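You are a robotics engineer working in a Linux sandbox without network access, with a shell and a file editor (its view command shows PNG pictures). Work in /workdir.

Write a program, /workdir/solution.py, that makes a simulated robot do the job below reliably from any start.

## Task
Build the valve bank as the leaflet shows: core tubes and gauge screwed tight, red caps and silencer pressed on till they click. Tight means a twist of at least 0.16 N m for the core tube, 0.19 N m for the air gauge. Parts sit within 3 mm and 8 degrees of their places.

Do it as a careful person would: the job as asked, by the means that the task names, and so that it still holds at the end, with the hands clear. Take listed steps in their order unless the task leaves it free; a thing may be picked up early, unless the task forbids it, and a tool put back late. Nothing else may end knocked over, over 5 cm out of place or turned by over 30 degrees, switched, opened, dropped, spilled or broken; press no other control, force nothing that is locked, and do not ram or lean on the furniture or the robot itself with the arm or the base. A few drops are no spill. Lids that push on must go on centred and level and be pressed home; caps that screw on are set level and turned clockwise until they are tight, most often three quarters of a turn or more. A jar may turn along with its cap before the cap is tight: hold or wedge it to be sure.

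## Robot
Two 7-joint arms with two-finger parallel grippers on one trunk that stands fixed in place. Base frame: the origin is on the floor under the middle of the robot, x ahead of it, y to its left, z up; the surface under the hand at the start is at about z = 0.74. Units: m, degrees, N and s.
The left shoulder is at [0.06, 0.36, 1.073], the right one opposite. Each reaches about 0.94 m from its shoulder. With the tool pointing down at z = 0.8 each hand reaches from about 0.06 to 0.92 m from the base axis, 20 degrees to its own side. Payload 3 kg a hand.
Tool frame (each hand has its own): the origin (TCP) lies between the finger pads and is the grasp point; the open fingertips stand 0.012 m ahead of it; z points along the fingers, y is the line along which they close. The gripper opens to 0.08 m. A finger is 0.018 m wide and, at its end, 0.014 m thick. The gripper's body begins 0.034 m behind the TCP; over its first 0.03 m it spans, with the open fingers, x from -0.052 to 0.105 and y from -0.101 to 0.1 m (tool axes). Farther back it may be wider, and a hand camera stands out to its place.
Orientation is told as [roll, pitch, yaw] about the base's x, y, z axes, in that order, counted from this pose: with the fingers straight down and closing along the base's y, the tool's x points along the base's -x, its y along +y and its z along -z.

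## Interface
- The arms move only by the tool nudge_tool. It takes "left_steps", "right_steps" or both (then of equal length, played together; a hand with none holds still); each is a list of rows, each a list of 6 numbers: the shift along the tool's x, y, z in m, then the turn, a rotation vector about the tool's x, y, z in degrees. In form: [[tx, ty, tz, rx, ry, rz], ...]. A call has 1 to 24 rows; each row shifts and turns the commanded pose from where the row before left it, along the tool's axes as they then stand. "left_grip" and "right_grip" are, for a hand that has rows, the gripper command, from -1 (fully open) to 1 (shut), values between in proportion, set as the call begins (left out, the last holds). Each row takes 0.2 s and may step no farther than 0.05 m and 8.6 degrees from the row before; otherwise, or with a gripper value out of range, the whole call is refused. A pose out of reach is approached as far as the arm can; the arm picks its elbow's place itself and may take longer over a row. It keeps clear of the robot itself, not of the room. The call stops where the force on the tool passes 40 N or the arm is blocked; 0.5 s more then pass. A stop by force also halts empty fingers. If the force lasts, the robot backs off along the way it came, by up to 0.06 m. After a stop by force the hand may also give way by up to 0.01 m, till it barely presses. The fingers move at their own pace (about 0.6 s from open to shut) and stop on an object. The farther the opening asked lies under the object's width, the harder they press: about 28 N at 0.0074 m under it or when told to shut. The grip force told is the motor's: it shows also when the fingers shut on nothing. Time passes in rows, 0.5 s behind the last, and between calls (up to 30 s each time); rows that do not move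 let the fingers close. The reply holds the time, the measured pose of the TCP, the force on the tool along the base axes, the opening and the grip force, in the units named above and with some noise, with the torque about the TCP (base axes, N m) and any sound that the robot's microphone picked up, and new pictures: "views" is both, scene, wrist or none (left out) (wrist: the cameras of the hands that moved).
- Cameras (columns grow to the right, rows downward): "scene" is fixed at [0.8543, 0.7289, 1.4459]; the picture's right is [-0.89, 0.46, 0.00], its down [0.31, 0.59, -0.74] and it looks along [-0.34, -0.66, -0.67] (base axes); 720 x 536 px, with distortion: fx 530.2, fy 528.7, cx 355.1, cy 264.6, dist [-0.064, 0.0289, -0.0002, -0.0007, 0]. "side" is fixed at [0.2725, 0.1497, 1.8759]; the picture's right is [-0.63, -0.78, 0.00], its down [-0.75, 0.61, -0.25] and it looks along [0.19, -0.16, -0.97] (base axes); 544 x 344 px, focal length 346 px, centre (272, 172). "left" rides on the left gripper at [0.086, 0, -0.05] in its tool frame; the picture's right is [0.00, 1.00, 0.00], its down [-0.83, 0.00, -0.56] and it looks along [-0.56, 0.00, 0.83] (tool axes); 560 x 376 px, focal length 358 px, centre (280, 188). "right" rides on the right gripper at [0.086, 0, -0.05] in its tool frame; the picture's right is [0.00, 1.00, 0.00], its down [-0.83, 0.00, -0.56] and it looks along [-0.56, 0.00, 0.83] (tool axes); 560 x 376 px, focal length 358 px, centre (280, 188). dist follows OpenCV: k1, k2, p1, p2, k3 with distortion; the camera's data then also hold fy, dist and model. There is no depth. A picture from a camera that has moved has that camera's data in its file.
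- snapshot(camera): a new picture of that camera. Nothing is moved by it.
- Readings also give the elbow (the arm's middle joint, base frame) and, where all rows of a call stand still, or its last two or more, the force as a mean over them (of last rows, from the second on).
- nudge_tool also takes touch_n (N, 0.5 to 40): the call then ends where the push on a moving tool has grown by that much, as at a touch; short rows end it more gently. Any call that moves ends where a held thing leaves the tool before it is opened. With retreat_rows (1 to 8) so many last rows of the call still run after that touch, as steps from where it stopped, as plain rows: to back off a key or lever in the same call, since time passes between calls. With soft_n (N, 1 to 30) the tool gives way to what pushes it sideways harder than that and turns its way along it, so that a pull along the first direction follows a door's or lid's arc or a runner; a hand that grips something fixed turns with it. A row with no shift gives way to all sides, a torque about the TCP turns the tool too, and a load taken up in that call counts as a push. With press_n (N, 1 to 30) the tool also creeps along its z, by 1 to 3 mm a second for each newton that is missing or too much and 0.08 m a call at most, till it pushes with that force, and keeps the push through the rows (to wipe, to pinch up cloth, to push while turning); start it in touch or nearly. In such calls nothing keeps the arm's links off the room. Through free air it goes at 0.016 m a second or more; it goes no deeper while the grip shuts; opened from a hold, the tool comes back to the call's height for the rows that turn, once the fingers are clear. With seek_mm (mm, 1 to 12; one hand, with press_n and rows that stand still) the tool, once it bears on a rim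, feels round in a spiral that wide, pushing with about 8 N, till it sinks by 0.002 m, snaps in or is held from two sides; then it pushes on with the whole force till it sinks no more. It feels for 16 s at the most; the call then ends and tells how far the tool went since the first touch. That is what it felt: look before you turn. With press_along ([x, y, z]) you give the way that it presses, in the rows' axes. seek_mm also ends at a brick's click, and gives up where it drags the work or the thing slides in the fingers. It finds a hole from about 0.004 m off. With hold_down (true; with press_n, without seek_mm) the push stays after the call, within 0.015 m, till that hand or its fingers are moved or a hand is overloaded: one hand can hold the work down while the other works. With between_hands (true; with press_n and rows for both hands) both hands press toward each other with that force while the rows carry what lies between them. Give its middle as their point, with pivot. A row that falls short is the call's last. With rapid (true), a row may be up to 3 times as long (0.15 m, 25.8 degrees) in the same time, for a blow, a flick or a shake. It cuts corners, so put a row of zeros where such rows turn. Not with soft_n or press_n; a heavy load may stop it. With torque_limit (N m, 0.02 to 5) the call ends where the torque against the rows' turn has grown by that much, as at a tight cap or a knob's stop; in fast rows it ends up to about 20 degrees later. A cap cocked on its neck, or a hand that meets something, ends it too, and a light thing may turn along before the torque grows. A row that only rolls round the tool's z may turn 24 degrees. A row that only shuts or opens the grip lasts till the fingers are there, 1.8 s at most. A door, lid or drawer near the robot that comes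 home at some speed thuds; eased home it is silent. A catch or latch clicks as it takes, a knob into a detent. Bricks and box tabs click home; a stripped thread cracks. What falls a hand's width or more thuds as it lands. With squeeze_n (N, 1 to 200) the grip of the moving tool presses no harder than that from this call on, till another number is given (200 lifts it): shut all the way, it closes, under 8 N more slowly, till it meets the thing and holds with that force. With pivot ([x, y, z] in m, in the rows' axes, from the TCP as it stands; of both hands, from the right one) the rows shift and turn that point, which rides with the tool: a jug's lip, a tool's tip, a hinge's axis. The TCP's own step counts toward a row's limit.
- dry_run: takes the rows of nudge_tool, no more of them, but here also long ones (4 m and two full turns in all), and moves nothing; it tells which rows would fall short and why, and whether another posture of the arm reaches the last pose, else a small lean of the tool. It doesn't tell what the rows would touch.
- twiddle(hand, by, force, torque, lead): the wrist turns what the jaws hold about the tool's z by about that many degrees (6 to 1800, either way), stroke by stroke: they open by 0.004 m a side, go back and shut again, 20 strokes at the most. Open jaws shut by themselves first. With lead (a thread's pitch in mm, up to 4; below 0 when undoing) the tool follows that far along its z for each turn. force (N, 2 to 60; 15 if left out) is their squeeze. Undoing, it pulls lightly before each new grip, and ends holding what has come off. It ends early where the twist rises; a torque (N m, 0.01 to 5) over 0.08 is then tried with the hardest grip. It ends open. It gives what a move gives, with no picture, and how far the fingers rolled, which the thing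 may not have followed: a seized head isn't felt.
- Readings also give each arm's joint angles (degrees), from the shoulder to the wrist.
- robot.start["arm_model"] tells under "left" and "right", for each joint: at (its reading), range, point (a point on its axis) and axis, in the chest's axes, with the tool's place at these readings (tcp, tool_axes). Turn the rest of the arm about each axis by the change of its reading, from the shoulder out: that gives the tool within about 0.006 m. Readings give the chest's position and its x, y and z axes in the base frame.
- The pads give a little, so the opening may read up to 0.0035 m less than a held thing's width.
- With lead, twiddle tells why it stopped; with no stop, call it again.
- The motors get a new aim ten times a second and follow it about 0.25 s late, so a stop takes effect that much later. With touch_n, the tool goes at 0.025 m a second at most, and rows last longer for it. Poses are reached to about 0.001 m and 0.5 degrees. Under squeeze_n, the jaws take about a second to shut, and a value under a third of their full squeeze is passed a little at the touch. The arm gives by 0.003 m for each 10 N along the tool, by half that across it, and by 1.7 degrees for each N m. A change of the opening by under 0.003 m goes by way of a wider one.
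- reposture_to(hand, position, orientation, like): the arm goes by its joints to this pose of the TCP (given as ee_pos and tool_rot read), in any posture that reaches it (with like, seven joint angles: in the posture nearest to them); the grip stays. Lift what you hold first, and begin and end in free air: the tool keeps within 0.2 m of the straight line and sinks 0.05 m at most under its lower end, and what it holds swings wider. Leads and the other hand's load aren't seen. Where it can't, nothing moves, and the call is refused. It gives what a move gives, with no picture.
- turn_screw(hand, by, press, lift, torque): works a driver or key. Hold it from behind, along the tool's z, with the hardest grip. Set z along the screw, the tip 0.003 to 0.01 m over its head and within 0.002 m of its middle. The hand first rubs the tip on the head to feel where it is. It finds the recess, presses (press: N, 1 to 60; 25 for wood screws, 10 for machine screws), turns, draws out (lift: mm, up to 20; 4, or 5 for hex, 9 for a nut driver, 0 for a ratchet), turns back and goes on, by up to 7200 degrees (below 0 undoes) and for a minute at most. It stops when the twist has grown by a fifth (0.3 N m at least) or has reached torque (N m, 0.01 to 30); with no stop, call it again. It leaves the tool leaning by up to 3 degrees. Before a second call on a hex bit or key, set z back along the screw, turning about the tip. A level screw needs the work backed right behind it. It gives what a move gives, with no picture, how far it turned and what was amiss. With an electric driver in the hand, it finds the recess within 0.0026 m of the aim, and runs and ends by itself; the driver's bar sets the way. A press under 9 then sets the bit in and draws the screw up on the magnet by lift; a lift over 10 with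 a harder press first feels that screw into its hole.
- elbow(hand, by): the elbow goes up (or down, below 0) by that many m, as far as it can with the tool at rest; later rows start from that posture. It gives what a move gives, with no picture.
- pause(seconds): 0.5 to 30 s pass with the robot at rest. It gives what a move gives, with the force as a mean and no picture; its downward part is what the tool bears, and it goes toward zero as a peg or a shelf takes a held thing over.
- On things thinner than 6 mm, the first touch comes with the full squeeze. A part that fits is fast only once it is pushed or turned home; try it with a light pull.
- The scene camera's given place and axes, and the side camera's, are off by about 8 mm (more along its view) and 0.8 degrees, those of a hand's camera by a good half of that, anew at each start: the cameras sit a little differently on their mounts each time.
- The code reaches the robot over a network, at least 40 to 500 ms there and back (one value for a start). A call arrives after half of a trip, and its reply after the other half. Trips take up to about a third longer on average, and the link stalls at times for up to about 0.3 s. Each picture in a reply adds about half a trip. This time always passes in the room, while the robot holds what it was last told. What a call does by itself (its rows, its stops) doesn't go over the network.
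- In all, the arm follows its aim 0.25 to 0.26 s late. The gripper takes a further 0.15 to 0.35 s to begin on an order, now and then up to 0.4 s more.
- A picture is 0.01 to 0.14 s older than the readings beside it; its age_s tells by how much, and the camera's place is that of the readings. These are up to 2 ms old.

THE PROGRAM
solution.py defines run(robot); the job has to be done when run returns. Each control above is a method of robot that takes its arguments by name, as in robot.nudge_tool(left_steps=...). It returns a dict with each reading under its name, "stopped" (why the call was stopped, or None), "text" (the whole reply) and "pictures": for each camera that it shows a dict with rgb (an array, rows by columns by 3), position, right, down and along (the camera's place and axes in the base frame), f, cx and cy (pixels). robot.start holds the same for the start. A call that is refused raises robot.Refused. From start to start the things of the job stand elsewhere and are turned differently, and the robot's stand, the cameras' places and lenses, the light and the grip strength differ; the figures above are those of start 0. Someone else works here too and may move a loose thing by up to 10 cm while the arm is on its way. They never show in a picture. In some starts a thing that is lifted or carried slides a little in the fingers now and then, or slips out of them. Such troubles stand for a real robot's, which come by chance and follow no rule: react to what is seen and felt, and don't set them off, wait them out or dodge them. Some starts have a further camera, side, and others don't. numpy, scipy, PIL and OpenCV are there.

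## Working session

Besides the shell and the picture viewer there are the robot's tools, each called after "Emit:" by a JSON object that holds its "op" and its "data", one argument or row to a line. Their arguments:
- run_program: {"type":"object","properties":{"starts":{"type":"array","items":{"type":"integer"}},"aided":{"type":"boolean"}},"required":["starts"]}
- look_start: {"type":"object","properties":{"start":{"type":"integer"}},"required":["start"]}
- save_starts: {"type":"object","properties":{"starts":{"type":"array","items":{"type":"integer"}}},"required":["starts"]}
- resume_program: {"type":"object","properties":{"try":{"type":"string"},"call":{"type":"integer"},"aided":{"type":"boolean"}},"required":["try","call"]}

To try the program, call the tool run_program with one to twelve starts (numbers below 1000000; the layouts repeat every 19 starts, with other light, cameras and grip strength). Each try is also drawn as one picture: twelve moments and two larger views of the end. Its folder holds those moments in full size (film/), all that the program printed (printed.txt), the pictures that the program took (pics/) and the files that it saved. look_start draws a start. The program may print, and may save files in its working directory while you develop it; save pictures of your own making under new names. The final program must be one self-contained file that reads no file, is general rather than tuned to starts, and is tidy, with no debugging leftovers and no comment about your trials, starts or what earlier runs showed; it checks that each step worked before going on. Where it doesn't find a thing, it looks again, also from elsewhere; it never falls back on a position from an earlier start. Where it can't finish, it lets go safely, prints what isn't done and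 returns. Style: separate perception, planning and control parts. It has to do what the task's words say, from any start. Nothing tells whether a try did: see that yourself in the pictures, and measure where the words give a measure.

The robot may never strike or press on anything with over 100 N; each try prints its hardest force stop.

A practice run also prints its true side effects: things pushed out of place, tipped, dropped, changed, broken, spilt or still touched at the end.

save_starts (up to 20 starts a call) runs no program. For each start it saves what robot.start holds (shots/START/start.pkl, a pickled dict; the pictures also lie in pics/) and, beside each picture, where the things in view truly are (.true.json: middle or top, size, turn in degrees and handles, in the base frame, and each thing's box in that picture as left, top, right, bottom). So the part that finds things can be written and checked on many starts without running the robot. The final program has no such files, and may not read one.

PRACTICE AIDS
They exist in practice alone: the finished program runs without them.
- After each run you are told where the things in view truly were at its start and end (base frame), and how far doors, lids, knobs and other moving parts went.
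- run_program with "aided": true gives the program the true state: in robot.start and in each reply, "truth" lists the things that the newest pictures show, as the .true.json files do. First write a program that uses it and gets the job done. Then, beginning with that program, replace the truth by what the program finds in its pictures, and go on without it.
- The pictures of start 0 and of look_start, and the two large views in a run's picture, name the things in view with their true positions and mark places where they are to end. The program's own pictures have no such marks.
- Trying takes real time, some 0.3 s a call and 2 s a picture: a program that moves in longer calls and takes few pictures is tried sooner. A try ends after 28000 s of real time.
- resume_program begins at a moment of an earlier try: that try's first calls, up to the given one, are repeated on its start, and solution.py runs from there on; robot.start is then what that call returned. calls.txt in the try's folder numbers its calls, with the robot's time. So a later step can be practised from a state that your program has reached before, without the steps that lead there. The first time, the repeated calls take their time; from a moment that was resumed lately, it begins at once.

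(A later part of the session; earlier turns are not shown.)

Emit:
{"op": "run_program", "data": {
  "starts": [228,229,230,231,232,233,234]
}}

```text
start 228: the program ran to its end; ended at 1602 s after 878 calls; force stops 0; side effects: none; picture: runs/027_start228/film.png
truly, at the start (base frame, m): valve plunger middle [0.451, 0.153, 0.759], turned -157.0 degrees; valve coil middle [0.439, 0.07, 0.757], turned -147.0 degrees; valve plunger middle [0.545, 0.445, 0.759], turned 30.0 degrees; valve coil middle [0.672, 0.038, 0.757], turned 108.0 degrees; valve plunger middle [0.477, -0.382, 0.759], turned -117.0 degrees; valve coil middle [0.676, -0.044, 0.757], turned 34.0 degrees; valve plunger middle [0.457, -0.181, 0.759], turned -121.0 degrees; valve coil middle [0.442, -0.061, 0.757], turned -77.0 degrees; core tube middle [0.403, 0.15, 0.767], turned -141.0 degrees; coil cap middle [0.697, 0.133, 0.747], turned -126.0 degrees; core tube middle [0.672, 0.435, 0.767], turned -53.0 degrees; coil cap middle [0.634, 0.384, 0.747], turned 8.0 degrees; core tube middle [0.711, -0.169, 0.767], turned 17.0 degrees; coil cap middle [0.387, -0.351, 0.747], turned 133.0 degrees; core tube middle [0.801, -0.415, 0.767], turned -140.0 degrees; coil cap middle [0.577, -0.497, 0.747], turned 113.0 degrees
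truly, at the end (base frame, m): valve coil middle [0.59, 0.07, 0.805], turned -90.0 degrees; valve coil middle [0.59, 0.01, 0.805], turned -90.0 degrees; valve coil middle [0.59, -0.05, 0.805], turned -90.0 degrees; valve coil middle [0.59, -0.11, 0.805], turned -90.0 degrees; core tube middle [0.568, 0.01, 0.803], turned -6.0 degrees; coil cap middle [0.568, 0.01, 0.83], turned -106.0 degrees; core tube middle [0.568, 0.07, 0.803], turned 56.0 degrees; coil cap middle [0.568, 0.07, 0.83], turned -42.0 degrees; core tube middle [0.568, -0.05, 0.803], turned 177.0 degrees; core tube middle [0.568, -0.11, 0.803], turned 26.0 degrees; coil cap middle [0.568, -0.11, 0.83], turned 170.0 degrees; air gauge middle [0.568, -0.17, 0.788], turned 28.0 degrees; exhaust silencer middle [0.568, 0.13, 0.786], turned -133.0 degrees; plunger block middle [0.533, -0.34, 0.751], turned -90.0 degrees; plunger block middle [0.533, 0.3, 0.751], turned -90.0 degrees
Trying again: the left arm was held up: stopped in row 15 (left hand): the held thing left the tool; the commanded pose is now the measured one.
Trying again: the fingers have no room at the plunger.
The valve bank is built.

start 229: the program ran to its end; ended at 1453 s after 771 calls; force stops 0; side effects: none; picture: runs/027_start229/film.png
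truly, at the start (base frame, m): valve plunger middle [0.671, 0.334, 0.759], turned 9.0 degrees; valve coil middle [0.455, -0.101, 0.757], turned 166.0 degrees; valve plunger middle [0.723, -0.01, 0.759], turned 16.0 degrees; valve coil middle [0.759, 0.131, 0.757], turned -180.0 degrees; valve plunger middle [0.571, -0.509, 0.759], turned 166.0 degrees; valve coil middle [0.679, -0.14, 0.757], turned 177.0 degrees; valve plunger middle [0.435, -0.246, 0.759], turned -5.0 degrees; valve coil middle [0.42, -0.549, 0.757], turned 35.0 degrees; core tube middle [0.403, 0.099, 0.767], turned 81.0 degrees; coil cap middle [0.733, 0.342, 0.747], turned -160.0 degrees; core tube middle [0.387, 0.284, 0.767], turned 83.0 degrees; coil cap middle [0.762, -0.057, 0.747], turned -117.0 degrees; core tube middle [0.752, -0.364, 0.767], turned -64.0 degrees; coil cap middle [0.52, -0.59, 0.747], turned -91.0 degrees; core tube middle [0.438, -0.307, 0.767], turned 62.0 degrees; coil cap middle [0.643, -0.499, 0.747], turned -27.0 degrees
truly, at the end (base frame, m): valve plunger middle [0.568, -0.029, 0.787], turned -34.0 degrees; valve coil middle [0.59, -0.09, 0.805], turned -89.0 degrees; valve plunger middle [0.568, -0.09, 0.787], turned 20.0 degrees; valve coil middle [0.59, -0.03, 0.805], turned -90.0 degrees; valve plunger middle [0.568, -0.21, 0.787], turned -153.0 degrees; valve coil middle [0.59, -0.149, 0.805], turned -90.0 degrees; valve plunger middle [0.568, -0.149, 0.787], turned 7.0 degrees; valve coil middle [0.59, -0.21, 0.805], turned -90.0 degrees; core tube middle [0.568, -0.09, 0.803], turned -146.0 degrees; coil cap middle [0.568, -0.03, 0.83], turned 161.0 degrees; core tube middle [0.568, -0.03, 0.803], turned -163.0 degrees; coil cap middle [0.568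, -0.09, 0.83], turned -47.0 degrees; core tube middle [0.568, -0.21, 0.803], turned 101.0 degrees; coil cap middle [0.568, -0.21, 0.83], turned -21.0 degrees; core tube middle [0.568, -0.15, 0.803], turned -144.0 degrees; coil cap middle [0.568, -0.15, 0.83], turned 33.0 degrees
Trying again: the right arm was held up: stopped in row 9 (right hand): the held thing left the tool; the commanded pose is now the measured one.
The valve bank is built.

start 230: the program ran to its end; ended at 1351 s after 765 calls; force stops 0; side effects: none; picture: runs/027_start230/film.png
truly, at the start (base frame, m): valve plunger middle [0.461, -0.034, 0.759], turned -4.0 degrees; valve coil middle [0.432, 0.296, 0.757], turned 154.0 degrees; valve plunger middle [0.5, -0.034, 0.759], turned -109.0 degrees; valve coil middle [0.694, 0.281, 0.757], turned -66.0 degrees; valve plunger middle [0.597, -0.199, 0.767], turned 158.0 degrees; valve coil middle [0.705, -0.056, 0.757], turned -167.0 degrees; valve plunger middle [0.474, 0.003, 0.759], turned 135.0 degrees; valve coil middle [0.572, -0.505, 0.757], turned 29.0 degrees; core tube middle [0.698, 0.488, 0.767], turned 169.0 degrees; coil cap middle [0.383, 0.05, 0.747], turned 67.0 degrees; core tube middle [0.666, 0.382, 0.767], turned -166.0 degrees; coil cap middle [0.7, 0.087, 0.747], turned -105.0 degrees; core tube middle [0.352, -0.364, 0.767], turned -150.0 degrees; coil cap middle [0.734, -0.296, 0.747], turned -84.0 degrees; core tube middle [0.757, -0.405, 0.767], turned 128.0 degrees; coil cap middle [0.678, -0.162, 0.747], turned -27.0 degrees
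truly, at the end (base frame, m): valve coil middle [0.59, 0.07, 0.805], turned -90.0 degrees; valve coil middle [0.59, 0.011, 0.805], turned -90.0 degrees; valve plunger middle [0.568, -0.11, 0.787], turned 104.0 degrees; valve coil middle [0.59, -0.05, 0.805], turned -90.0 degrees; valve coil middle [0.59, -0.11, 0.805], turned -90.0 degrees; core tube middle [0.568, 0.07, 0.803], turned -93.0 degrees; coil cap middle [0.568, 0.01, 0.83], turned 58.0 degrees; core tube middle [0.568, 0.01, 0.803], turned -74.0 degrees; coil cap middle [0.568, 0.07, 0.83], turned -35.0 degrees; core tube middle [0.568, -0.05, 0.803], turned 43.0 degrees; coil cap middle [0.568, -0.11, 0.83], turned -45.0 degrees; core tube middle [0.568, -0.11, 0.803], turned -70.0 degrees; coil cap middle [0.568, -0.05, 0.83], turned -102.0 degrees; air gauge middle [0.568, -0.17, 0.788], turned -155.0 degrees; exhaust silencer middle [0.568, 0.13, 0.786], turned -32.0 degrees; plunger block middle [0.533, -0.34, 0.751], turned -90.0 degrees
The valve bank is built.

start 231: the program ran to its end; ended at 1715 s after 912 calls; force stops 0; side effects: none; picture: runs/027_start231/film.png
truly, at the start (base frame, m): valve plunger middle [0.473, 0.219, 0.759], turned 99.0 degrees; valve coil middle [0.616, 0.339, 0.757], turned -119.0 degrees; valve plunger middle [0.481, 0.278, 0.759], turned -17.0 degrees; valve coil middle [0.397, 0.38, 0.757], turned -131.0 degrees; valve plunger middle [0.48, 0.024, 0.759], turned -59.0 degrees; valve coil middle [0.405, -0.086, 0.757], turned 105.0 degrees; valve plunger middle [0.46, -0.426, 0.759], turned -143.0 degrees; valve coil middle [0.615, -0.389, 0.757], turned 84.0 degrees; core tube middle [0.72, 0.2, 0.767], turned -69.0 degrees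; coil cap middle [0.826, 0.383, 0.747], turned 117.0 degrees; core tube middle [0.669, 0.502, 0.767], turned -74.0 degrees; coil cap middle [0.718, 0.303, 0.747], turned 95.0 degrees; core tube middle [0.699, 0.024, 0.767], turned -41.0 degrees; coil cap middle [0.694, -0.345, 0.747], turned -54.0 degrees; core tube middle [0.702, -0.13, 0.767], turned 105.0 degrees; coil cap middle [0.809, -0.288, 0.747], turned -9.0 degrees
truly, at the end (base frame, m): valve coil middle [0.59, 0.01, 0.805], turned -90.0 degrees; valve coil middle [0.59, 0.07, 0.805], turned -90.0 degrees; valve coil middle [0.59, -0.05, 0.805], turned -91.0 degrees; valve coil middle [0.59, -0.11, 0.805], turned -90.0 degrees; core tube middle [0.568, 0.01, 0.803], turned 45.0 degrees; coil cap middle [0.568, 0.07, 0.83], turned 66.0 degrees; core tube middle [0.568, 0.07, 0.803], turned 26.0 degrees; coil cap middle [0.568, 0.01, 0.83], turned 57.0 degrees; core tube middle [0.568, -0.05, 0.803], turned 162.0 degrees; coil cap middle [0.568, -0.11, 0.83], turned -15.0 degrees; core tube middle [0.568, -0.11, 0.803], turned -81.0 degrees; coil cap middle [0.568, -0.05, 0.83], turned 31.0 degrees; air gauge middle [0.568, -0.17, 0.788], turned 150.0 degrees; exhaust silencer middle [0.568, 0.13, 0.786], turned -21.0 degrees; plunger block middle [0.533, -0.34, 0.751], turned -90.0 degrees; plunger block middle [0.533, 0.3, 0.751], turned -90.0 degrees
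Trying again: the right arm was held up: stopped in row 7 (right hand): the held thing left the tool; the commanded pose is now the measured one.
Trying again: the core tube is not where it was thought to be.
Trying again: the left arm was held up: stopped in row 8 (left hand): the held thing left the tool; the commanded pose is now the measured one.
Trying again: the left arm was held up: stopped in row 8 (left hand): the held thing left the tool; the commanded pose is now the measured one.
Trying again: the fingers have no room at the core tube.
The valve bank is built.

start 232: the program ran to its end; ended at 3106 s after 1326 calls; force stops 0; side effects: none; picture: runs/027_start232/film.png
truly, at the start (base frame, m): valve plunger middle [0.675, 0.411, 0.759], turned -25.0 degrees; valve coil middle [0.71, 0.158, 0.757], turned -29.0 degrees; valve plunger middle [0.609, 0.308, 0.759], turned 87.0 degrees; valve coil middle [0.746, 0.311, 0.757], turned 16.0 degrees; valve plunger middle [0.441, -0.116, 0.759], turned -28.0 degrees; valve coil middle [0.477, 0.096, 0.757], turned -148.0 degrees; valve plunger middle [0.436, -0.249, 0.759], turned 95.0 degrees; valve coil middle [0.465, -0.024, 0.757], turned 138.0 degrees; core tube middle [0.395, 0.375, 0.767], turned 129.0 degrees; coil cap middle [0.791, 0.437, 0.747], turned -16.0 degrees; core tube middle [0.58, 0.584, 0.767], turned -91.0 degrees; coil cap middle [0.685, 0.453, 0.747], turned -49.0 degrees; core tube middle [0.758, 0.079, 0.767], turned -86.0 degrees; coil cap middle [0.541, -0.395, 0.747], turned -13.0 degrees; core tube middle [0.728, 0.02, 0.767], turned -21.0 degrees; coil cap middle [0.788, -0.187, 0.747], turned -11.0 degrees
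truly, at the end (base frame, m): valve coil middle [0.71, 0.158, 0.757], turned -29.0 degrees; valve coil middle [0.746, 0.311, 0.757], turned 16.0 degrees; valve coil middle [0.477, 0.096, 0.757], turned -148.0 degrees; valve coil middle [0.465, -0.024, 0.757], turned 138.0 degrees; coil cap middle [0.791, 0.437, 0.747], turned -16.0 degrees; core tube middle [0.568, 0.17, 0.803], turned -2.0 degrees; coil cap middle [0.685, 0.453, 0.747], turned -49.0 degrees; core tube middle [0.568, 0.05, 0.803], turned 12.0 degrees; coil cap middle [0.541, -0.395, 0.747], turned -13.0 degrees; core tube middle [0.568, -0.01, 0.803], turned 102.0 degrees; coil cap middle [0.788, -0.187, 0.747], turned -11.0 degrees; air gauge middle [0.411, 0.039, 0.759], turned -160.0 degrees; plunger block middle [0.533, 0.4, 0.751], turned -90.0 degrees; plunger block middle [0.533, -0.24, 0.751], turned -90.0 degrees
Trying again: the air gauge is not where it was thought to be.
Giving up: no further air gauge could be fitted. Parts not fitted: 1 x air gauge, 4 x coil, 4 x cap, 1 x silencer.

start 233: the program ran to its end; ended at 1288 s after 737 calls; force stops 0; side effects: none; picture: runs/027_start233/film.png
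truly, at the start (base frame, m): valve plunger middle [0.533, 0.106, 0.767], turned -155.0 degrees; valve coil middle [0.649, 0.488, 0.757], turned -47.0 degrees; valve plunger middle [0.496, 0.198, 0.759], turned 0.0 degrees; valve coil middle [0.692, 0.098, 0.757], turned 47.0 degrees; valve plunger middle [0.44, -0.138, 0.759], turned -137.0 degrees; valve coil middle [0.516, -0.523, 0.757], turned 156.0 degrees; valve plunger middle [0.476, -0.428, 0.759], turned 111.0 degrees; valve coil middle [0.699, -0.294, 0.757], turned -56.0 degrees; core tube middle [0.742, 0.438, 0.767], turned -47.0 degrees; coil cap middle [0.6, 0.301, 0.747], turned 28.0 degrees; core tube middle [0.433, 0.271, 0.767], turned -13.0 degrees; coil cap middle [0.66, 0.205, 0.747], turned 63.0 degrees; core tube middle [0.592, -0.486, 0.767], turned 120.0 degrees; coil cap middle [0.68, -0.175, 0.747], turned -120.0 degrees; core tube middle [0.619, -0.359, 0.767], turned 125.0 degrees; coil cap middle [0.437, -0.097, 0.747], turned -79.0 degrees
truly, at the end (base frame, m): valve coil middle [0.59, 0.07, 0.805], turned -90.0 degrees; valve plunger middle [0.568, 0.07, 0.787], turned 5.0 degrees; valve coil middle [0.59, 0.01, 0.805], turned -90.0 degrees; valve plunger middle [0.568, -0.05, 0.787], turned -139.0 degrees; valve coil middle [0.59, -0.11, 0.805], turned -90.0 degrees; valve plunger middle [0.568, -0.109, 0.787], turned 149.0 degrees; valve coil middle [0.59, -0.05, 0.805], turned -90.0 degrees; core tube middle [0.568, 0.07, 0.803], turned 62.0 degrees; coil cap middle [0.568, 0.07, 0.83], turned -22.0 degrees; core tube middle [0.568, 0.01, 0.803], turned 101.0 degrees; coil cap middle [0.568, 0.01, 0.83], turned -16.0 degrees; core tube middle [0.568, -0.11, 0.803],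 turned -66.0 degrees; coil cap middle [0.568, -0.11, 0.83], turned -171.0 degrees; core tube middle [0.568, -0.05, 0.803], turned -66.0 degrees; coil cap middle [0.568, -0.05, 0.83], turned -69.0 degrees; air gauge middle [0.568, -0.17, 0.788], turned -137.0 degrees
The valve bank is built.

start 234: the program ran to its end; ended at 1385 s after 832 calls; force stops 0; side effects: none; picture: runs/027_start234/film.png
truly, at the start (base frame, m): valve plunger middle [0.75, 0.151, 0.759], turned 98.0 degrees; valve coil middle [0.62, 0.196, 0.757], turned 5.0 degrees; valve plunger middle [0.681, 0.011, 0.759], turned 122.0 degrees; valve coil middle [0.593, 0.378, 0.757], turned -87.0 degrees; valve plunger middle [0.667, -0.409, 0.759], turned 30.0 degrees; valve coil middle [0.453, -0.583, 0.757], turned -73.0 degrees; valve plunger middle [0.682, -0.577, 0.759], turned 162.0 degrees; valve coil middle [0.676, -0.346, 0.757], turned 68.0 degrees; core tube middle [0.703, 0.077, 0.767], turned -83.0 degrees; coil cap middle [0.853, 0.227, 0.747], turned 98.0 degrees; core tube middle [0.764, 0.198, 0.767], turned 173.0 degrees; coil cap middle [0.589, 0.292, 0.747], turned -78.0 degrees; core tube middle [0.655, -0.484, 0.767], turned -135.0 degrees; coil cap middle [0.685, -0.224, 0.747], turned -67.0 degrees; core tube middle [0.46, -0.191, 0.767], turned -44.0 degrees; coil cap middle [0.48, -0.258, 0.747], turned -82.0 degrees
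truly, at the end (base frame, m): valve plunger middle [0.568, 0.02, 0.787], turned 73.0 degrees; valve coil middle [0.59, -0.04, 0.805], turned -90.0 degrees; valve plunger middle [0.568, -0.04, 0.787], turned 102.0 degrees; valve coil middle [0.59, 0.02, 0.805], turned -90.0 degrees; valve plunger middle [0.568, -0.1, 0.787], turned 66.0 degrees; valve coil middle [0.59, -0.16, 0.805], turned -90.0 degrees; valve plunger middle [0.568, -0.16, 0.787], turned 111.0 degrees; valve coil middle [0.59, -0.1, 0.805], turned -90.0 degrees; core tube middle [0.568, -0.04, 0.803], turned 41.0 degrees; coil cap middle [0.568, -0.04, 0.83], turned 57.0 degrees; core tube middle [0.568, 0.02, 0.803], turned -72.0 degrees; coil cap middle [0.568, 0.02, 0.83], turned -148.0 degrees; core tube middle [0.568, -0.16, 0.803], turned 40.0 degrees; coil cap middle [0.568, -0.1, 0.83], turned -107.0 degrees; core tube middle [0.568, -0.1, 0.803], turned 110.0 degrees; coil cap middle [0.568, -0.16, 0.83], turned -36.0 degrees
Trying again: the right arm was held up: stopped in row 22 (right hand): the held thing left the tool; the commanded pose is now the measured one.
The valve bank is built.
```

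View /workdir/runs/027_start232/film.png

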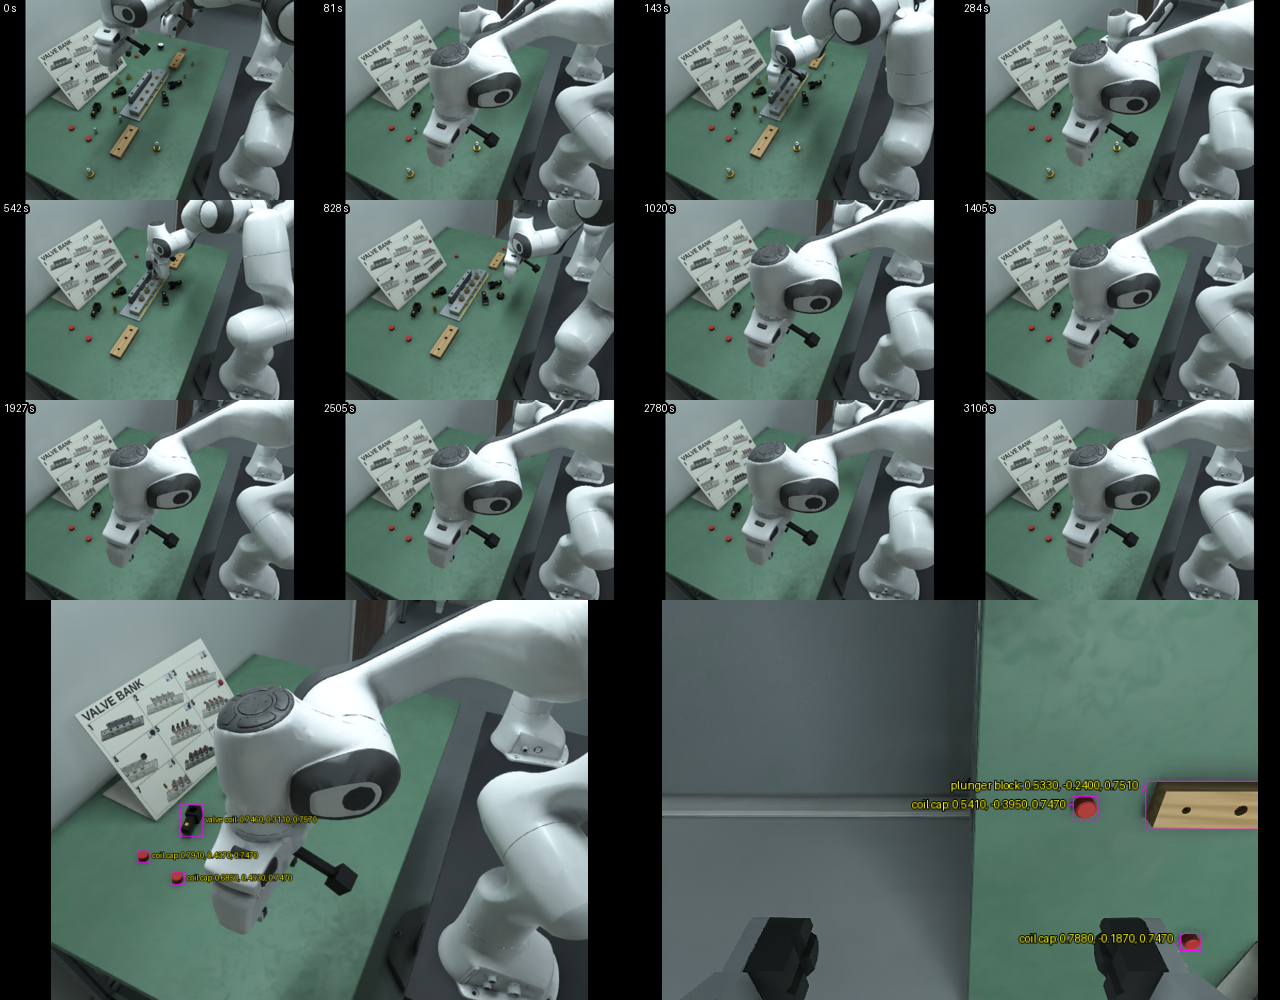

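```bash
cd /workdir; wc -l src/*.py; ls dev; cat runs/027_start232/printed.txt; wc -l runs/027_start232/calls.txt; ls runs/027_start232/pics | wc -l; ls runs/027_start232/pics | tail -10; head -5 runs/027_start232/calls.txt | cut -c1-300
```

```text
   195 src/10_geometry.py
   146 src/20_shapes.py
   732 src/30_perception.py
   433 src/40_planning.py
   179 src/50_control.py
   489 src/60_job.py
  2174 total
ba1.py
ba2.py
base.py
c1.py
cal0.npy
colstat.py
d1.py
d2.py
d3.py
data.py
dims.py
dims2.py
dl.py
dlog.py
drop.py
e1.py
e2.py
e3.py
e4.py
e5.py
geo.py
h1.py
h2.py
h3.py
h4.py
last.py
lib.py
mk.sh
mont.py
o1.py
o2.py
off.py
p.sh
p1.py
p2.py
p3.py
p4.py
pr.sh
q1.py
q2.py
q3.py
rv.py
sl.sh
src_011
su.py
sub.py
sw.py
t1.py
t10.py
t11.py
t12.py
t2.py
t3.py
t4.py
t5.py
t6.py
t7.py
t8.py
t9.py
tq.py
truth.pkl
x1.py
xlib.py
Trying again: the air gauge is not where it was thought to be.
Giving up: no further air gauge could be fitted. Parts not fitted: 1 x air gauge, 4 x coil, 4 x cap, 1 x silencer.
1326 runs/027_start232/calls.txt
264
934_left.json
934_left.png
957_left.json
957_left.png
976_right.json
976_right.png
979_right.json
979_right.png
983_right.json
983_right.png
1 0.1 s dry_run
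2 3.3 s nudge_tool
3 4.4 s elbow
4 4.5 s dry_run
5 6.9 s nudge_tool
```

```bash
cd /workdir && cat src/10_geometry.py src/20_shapes.py
```

```text
"""Builds the valve bank of the leaflet with two arms and their hand cameras.

The file has six sections: geometry, the shapes of the things, perception, planning, control, and the
job, which ties them together. Lengths are in metres, angles in degrees, poses are 4 x 4 matrices.
"""
import copy
import heapq
import itertools
from contextlib import suppress
from dataclasses import dataclass, field, replace
from functools import cache, cached_property
from operator import attrgetter

import cv2
import numpy as np
from scipy.optimize import least_squares
from scipy.spatial import ConvexHull, KDTree
from scipy.spatial.transform import Rotation

# ======================================================================================
# Geometry
# ======================================================================================

MM = 0.001
UP = np.array([0.0, 0.0, 1.0])
FINGERS_DOWN = np.diag([-1.0, 1.0, -1.0])


def unit(v):
    return v / np.maximum(np.linalg.norm(v, axis=-1, keepdims=True), 1e-12)


def wrap(angle):
    return (angle + 180.0) % 360.0 - 180.0


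def heading(v):
    return np.degrees(np.arctan2(v[1], v[0]))


def angle_between(a, b):
    return np.degrees(np.arccos(np.clip(unit(a) @ unit(b), -1.0, 1.0)))


def turn(x=0.0, y=0.0, z=0.0):
    """Rotation matrix of a rotation vector in degrees."""
    return cv2.Rodrigues(np.radians([x, y, z]))[0]


def swing(a, b):
    """The least rotation that takes direction a to direction b."""
    axis = np.cross(a, b)
    if np.linalg.norm(axis) < 1e-9:
        axis = np.cross(a, [0.3, 0.5, 0.8])
    return turn(*unit(axis) * angle_between(a, b))


def pose(position=(0.0, 0.0, 0.0), rotation=np.eye(3)):
    T = np.eye(4)
    T[:3, :3], T[:3, 3] = rotation, position
    return T


def inverse(T):
    return pose(-T[:3, :3].T @ T[:3, 3], T[:3, :3].T)


def apply(T, points):
    return np.asarray(points) @ T[:3, :3].T + T[:3, 3]


def shifted(T, offset):
    return pose(T[:3, 3] + offset, T[:3, :3])


def at_height(T, z):
    return shifted(T, (z - T[2, 3]) * UP)


def backed(T, distance):
    """A tool pose drawn back along the fingers."""
    return shifted(T, -distance * T[:3, 2])


def attitude(yaw=0.0, pitch=0.0, roll=0.0):
    """Tool axes; with a pitch above zero the fingers point to the camera's side and it rises."""
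    return turn(z=yaw) @ turn(y=pitch) @ turn(x=roll) @ FINGERS_DOWN


def lean_and_spin(R):
    """Splits tool axes into a lean from the vertical (rotation vector) and a turn about it."""
    lean = swing(-UP, R[:, 2])
    return Rotation.from_matrix(lean).as_rotvec(degrees=True), heading(-(lean.T @ R)[:, 0])


def flat_distance(a, b):
    return float(np.hypot(a[0] - b[0], a[1] - b[1]))


class Solid:
    """A convex body of one colour."""

    def __init__(self, corners, colour):
        hull = ConvexHull(corners)
        self.hull, self.colour = hull, colour
        self.corners = hull.points[hull.vertices]
        planes = hull.equations[np.unique(hull.equations.round(6), axis=0, return_index=True)[1]]
        self.normals, self.offsets = planes[:, :3], planes[:, 3]

    def distance(self, points):
        """How far points lie outside the nearest face's plane (below zero inside)."""
        return (points @ self.normals.T + self.offsets).max(axis=-1)

    def hides(self, points, eye):
        """Which of the points are behind this body, seen from the eye."""
        start = points @ self.normals.T + self.offsets + 0.3 * MM
        end = self.normals @ eye + self.offsets + 0.3 * MM
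        share = start / np.where(start == end, 1e-12, start - end)
        enter = np.where(start > 0, np.where(end > 0, 2.0, share), 0.0).max(axis=1)
        leave = np.where((start <= 0) & (end > 0), share, 1.0).min(axis=1)
        return enter < leave

    def surface(self, spacing):
        """Evenly strewn surface points with their normals."""
        a, b, c = (self.hull.points[self.hull.simplices[:, k]] for k in range(3))
        area = np.cumsum(np.linalg.norm(np.cross(b - a, c - a), axis=1) / 2)
        count = max(1, round(area[-1] / spacing ** 2))
        face = np.searchsorted(area, (np.arange(count) + 0.5) * area[-1] / count)
        s, t = ((np.arange(count)[:, None] * [0.7548777, 0.5698403] + 0.5) % 1).T[:, :, None]
        s = np.sqrt(s)
        return (1 - s) * a[face] + s * (1 - t) * b[face] + s * t * c[face], self.hull.equations[face, :3]

    def edges(self, spacing):
        """Rows of point, direction, the two faces' normals and length, along all edges."""
        rows, hull = [], self.hull
        for i, k in itertools.product(range(len(hull.simplices)), range(3)):
            j = hull.neighbors[i, k]
            n1, n2 = hull.equations[[i, j], :3]
            if i < j and n1 @ n2 < 0.9999:
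                a, b = hull.points[np.delete(hull.simplices[i], k)]
                length = np.linalg.norm(b - a)
                count = max(1, round(length / spacing))
                rows += [[*a + (b - a) * (m + 0.5) / count, *unit(b - a), *n1, *n2, length / count]
                         for m in range(count)]
        return np.array(rows)


def box(x, y, z, colour=None):
    """A box from its three ranges in millimetres."""
    return Solid(np.array(list(itertools.product(x, y, z))) * MM, colour)


def drum(profile, colour=None, at=(0, 0), sides=20):
    """A body of revolution about z from (radius, height) pairs in millimetres."""
    angles = np.arange(sides) * 2 * np.pi / sides
    rings = [(at[0] + r * np.cos(a), at[1] + r * np.sin(a), z) for r, z in profile for a in angles]
    return Solid(np.array(rings) * MM, colour)


class Shape:
    """A rigid thing made of solids, sampled for comparing with pictures and for clearance."""

    def __init__(self, *solids, spacing=2.5 * MM):
        self.solids, self.spacing = solids, spacing
        self.corners = np.vstack([s.corners for s in solids])
        self.middle = (self.corners.min(axis=0) + self.corners.max(axis=0)) / 2
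        self.radius = np.linalg.norm(self.corners - self.middle, axis=1).max()

    def distance(self, points):
        return np.min([s.distance(points) for s in self.solids], axis=0)

    def hides(self, points, eye):
        return np.any([s.hides(points, eye) for s in self.solids], axis=0)

    @cached_property
    def surface(self):
        """Points, normals and colours of the outer surface."""
        samples = [s.surface(self.spacing) for s in self.solids]
        points, normals = (np.vstack(column) for column in zip(*samples))
        colours = np.concatenate([[s.colour or 0] * len(p) for s, (p, _) in zip(self.solids, samples)])
        outer = self.distance(points + 0.1 * MM * normals) > 0
        return points[outer], normals[outer], colours[outer]

    @cached_property
    def edges(self):
        return np.vstack([s.edges(self.spacing) for s in self.solids])

    @cached_property
    def cloud(self):
        return np.vstack([self.surface[0], self.edges[::2, :3], self.corners])

    @cached_property
    def feelers(self):
        """A few points of the surface, from the middle, for finding where it touches the ground."""
        return np.vstack([self.surface[0][::4], self.corners]) - self.middle


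# ======================================================================================
# The things
# ======================================================================================

STEEL, GREEN, RED, BRASS, BROWN, WOOD, BLACK, JET, PALE = range(1, 10)
DULL = (BRASS, BROWN, JET, PALE)
SHADES = {STEEL: DULL, BRASS: DULL, BROWN: DULL, RED: (RED, BRASS, BROWN, JET), None: (RED, *DULL),
          WOOD: (BRASS, BROWN, JET), BLACK: DULL, PALE: (PALE,)}
TABLE_Z = 0.740

PLUNGER = Shape(drum([(5, 0), (5.8, 1), (5.8, 3)], BLACK),
                drum([(5.8, 3), (5.8, 35.6), (4.8, 37.5)], STEEL), spacing=1.8 * MM)
TUBE = Shape(drum([(14.2, 0), (14.9, 1.5), (14.9, 11), (14.5, 12)], BRASS),
             drum([(8.5, 12), (8.5, 45.4), (7.5, 46.4)], STEEL),
             drum([(4.9, 46.4), (4.9, 52.4), (4.5, 53.6)], STEEL))
COIL = Shape(box((-14.7, 14.7), (-14.7, 14.7), (0, 32.4), BLACK),
             box((-14.9, -14.7), (-13, 13), (7, 23.4), PALE),
             box((14.7, 59.7), (-9.3, 9.3), (14, 28.8), BLACK),
             box((40.2, 48.8), (-4.3, 4.3), (28.8, 29), BRASS),
             box((49, 55), (-3, 3), (0, 14), BRASS),
             drum([(8.9, 32.4), (8.9, 32.5)], BLACK), spacing=3 * MM)
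CAP = Shape(drum([(11.8, 0), (12, 12.5), (10, 14)], RED))
GAUGE = Shape(drum([(3.5, 0), (3.5, 10)], BRASS),
              drum([(6, 10), (6, 18.5)], BRASS),
              drum([(20.7, 18.5), (20.7, 37), (19.8, 38.2)], BLACK, sides=28),
              drum([(19, 38.2), (19, 38.4)], PALE, sides=28), spacing=3 * MM)
SILENCER = Shape(drum([(3.1, 0), (3.1, 12)], BRASS),
                 drum([(8.6, 12), (8.6, 17.7)], BRASS),
                 drum([(8, 17.7), (7.2, 41.6), (6.1, 43)], BROWN), spacing=2 * MM)

SEATS = (90 * MM, 30 * MM, -30 * MM, -90 * MM)
COLLAR_Z = 38.3 * MM
MANIFOLD = Shape(box((-40, 70), (-195, 195), (0, 8), PALE),
                 box((-38, -32), (-180, 180), (8, 8.1), BRASS),
                 box((-25, 25), (-172, 172), (8, 36), PALE),
                 box((25, 42), (-115, 115), (8, 24)),
                 box((42, 62), (-115, 115), (8, 60), PALE),
                 *(drum([(9.25, 36), (9.25, 42)], BRASS, (0, y / MM)) for y in SEATS),
                 *(box((-35, -25), (y / MM - 6, y / MM + 6), (15, 27)) for y in SEATS), spacing=4 * MM)
BLOCK = Shape(box((-25, 25), (-80, 80), (0, 22), WOOD), spacing=4 * MM)
LEAFLET = Shape(Solid(np.array([(x, y, z) for x, z in ((0, 0), (152, 252), (157, 252), (200, 0))
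                                for y in (-210, 210)]) * MM, None), spacing=10 * MM)


def tipped(angle):
    """The direction in a round part that is up when its axis leans by the angle."""
    return np.sin(np.radians(angle)), 0.0, np.cos(np.radians(angle))


@dataclass(frozen=True)
class Grip:
    """Where the pads take a part: a point and a width in millimetres, and the axis along which they close.

    Without an axis they close across a round part. The cost says how much a grip is disliked."""
    point: tuple
    width: float
    axis: int = None
    cost: float = 0.0


def across(width, *heights, cost=0):
    return tuple(Grip((0, 0, z), width, cost=cost + rank) for rank, z in enumerate(heights))


def endwise(length):
    return Grip((0, 0, length / 2), length, axis=2, cost=3),


@dataclass(frozen=True)
class Thread:
    """How far a part turns till it is home, the torque that counts as tight, and the width of its nut.

    A nut lies at the foot; the fingertips get at it when the palm is down on the part."""
    angle: float
    tight: float
    nut: float = None


@dataclass(frozen=True, eq=False)
class Kind:
    """A kind of part. Heights on the manifold are those of the part's foot above the table."""
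    name: str
    shape: Shape
    telltale: int           # the colour that gives it away
    rests: tuple            # the directions in it that can be up, the most useful first
    lean: float             # how far off upright it may be let go; 0 if it topples too easily
    grips: tuple
    seats: tuple            # its places along the manifold
    mouth: float            # the height at which it first meets its seat
    entered: float          # the height under which it has passed every ledge
    home: float             # the height at which it is fitted
    travel: float = 0.0     # the last of the way, which it goes by being screwed or pressed
    thread: Thread = None
    clicks: bool = False
    hollow: bool = False    # whether only the hole in its foot tells its ends apart
    round: bool = True

    @property
    def leanings(self):
        """The directions in it to try as up where it may lean on something."""
        if self.round:
            return [tipped(angle) for angle in range(15, 180, 15)]
        return [turn(z=137.5 * k) @ tipped(np.degrees(np.arccos(z))) for k, z in enumerate(np.linspace(-1, 1, 60))]


PLUNGERS = Kind("plunger", PLUNGER, PALE, (tipped(0), tipped(90), tipped(180)), lean=6,
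                grips=across(12, 30, 33, 36) + across(12, 19, 7, cost=5) + endwise(38),
                seats=SEATS, mouth=0.042, entered=0.036, home=0.028)
TUBES = Kind("core tube", TUBE, BRASS, (tipped(0), tipped(100), tipped(90)), lean=18,
             grips=across(17, 29, 36) + across(17, 44, cost=5) + across(30, 5, cost=6) + endwise(55),
             seats=SEATS, mouth=0.066, entered=0.0408, home=0.036, travel=0.003, thread=Thread(1080, 0.16, nut=0.03))
GAUGES = Kind("air gauge", GAUGE, JET, (tipped(0), tipped(46), tipped(90), tipped(180)), lean=0,
              grips=across(41, 28, 33) + endwise(39), seats=(-0.15,), mouth=0.036, entered=0.0342, home=0.029,
              travel=0.003, thread=Thread(1440, 0.19))
COILS = Kind("coil", COIL, JET, ((0, 0, 1), (1, 0, 0), (0, 1, 0), (0, -1, 0), (0, 0, -1)), lean=12,
             grips=(*(Grip((0, 0, z), 30, axis=1, cost=rank) for rank, z in enumerate((19, 25, 30))),
                    Grip((22.5, 0, 23), 75, axis=0, cost=6), Grip((30, 0, 23), 19, axis=1, cost=8), *endwise(33)),
             seats=SEATS, mouth=0.091, entered=0.053, home=0.048, round=False)
CAPS = Kind("cap", CAP, RED, (tipped(0), tipped(90), tipped(180)), lean=18,
            grips=across(24, 7.5, 11) + endwise(14), seats=SEATS, mouth=0.091, entered=0.088, home=0.083,
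            travel=0.001, clicks=True, hollow=True)
SILENCERS = Kind("silencer", SILENCER, BROWN, (tipped(0), tipped(93), tipped(180)), lean=0,
                 grips=across(15, 37, 31) + across(17, 16, cost=5) + endwise(44),
                 seats=(0.15,), mouth=0.036, entered=0.031, home=0.024, travel=0.001, clicks=True)
STEPS = (PLUNGERS, TUBES, GAUGES, COILS, CAPS, SILENCERS)

PAD = 6 * MM        # from the TCP to the middle of the pads' hold
TIPS = 13 * MM      # from the TCP to the shut fingers' tips
PALM = 34 * MM      # from the TCP back to the gripper's body


@cache
def fingers(gap):
    """Both fingers, in the tool's frame."""
    inner = gap / MM / 2
    outline = [(inner, 12), (inner + 14.5, 12), (inner + 15, -8), (inner + 26, -24), (inner + 26, -34), (inner, -34)]
    return Shape(*(Solid(np.array([(x, side * y, z) for y, z in outline for x in (-9.5, 9.5)]) * MM, BLACK)
                   for side in (-1, 1)))


@cache
def jaws(gap):
    """The space between the fingers."""
    return Shape(box((-9.5, 9.5), (-gap / MM / 2, gap / MM / 2), (-34, 12)))
```

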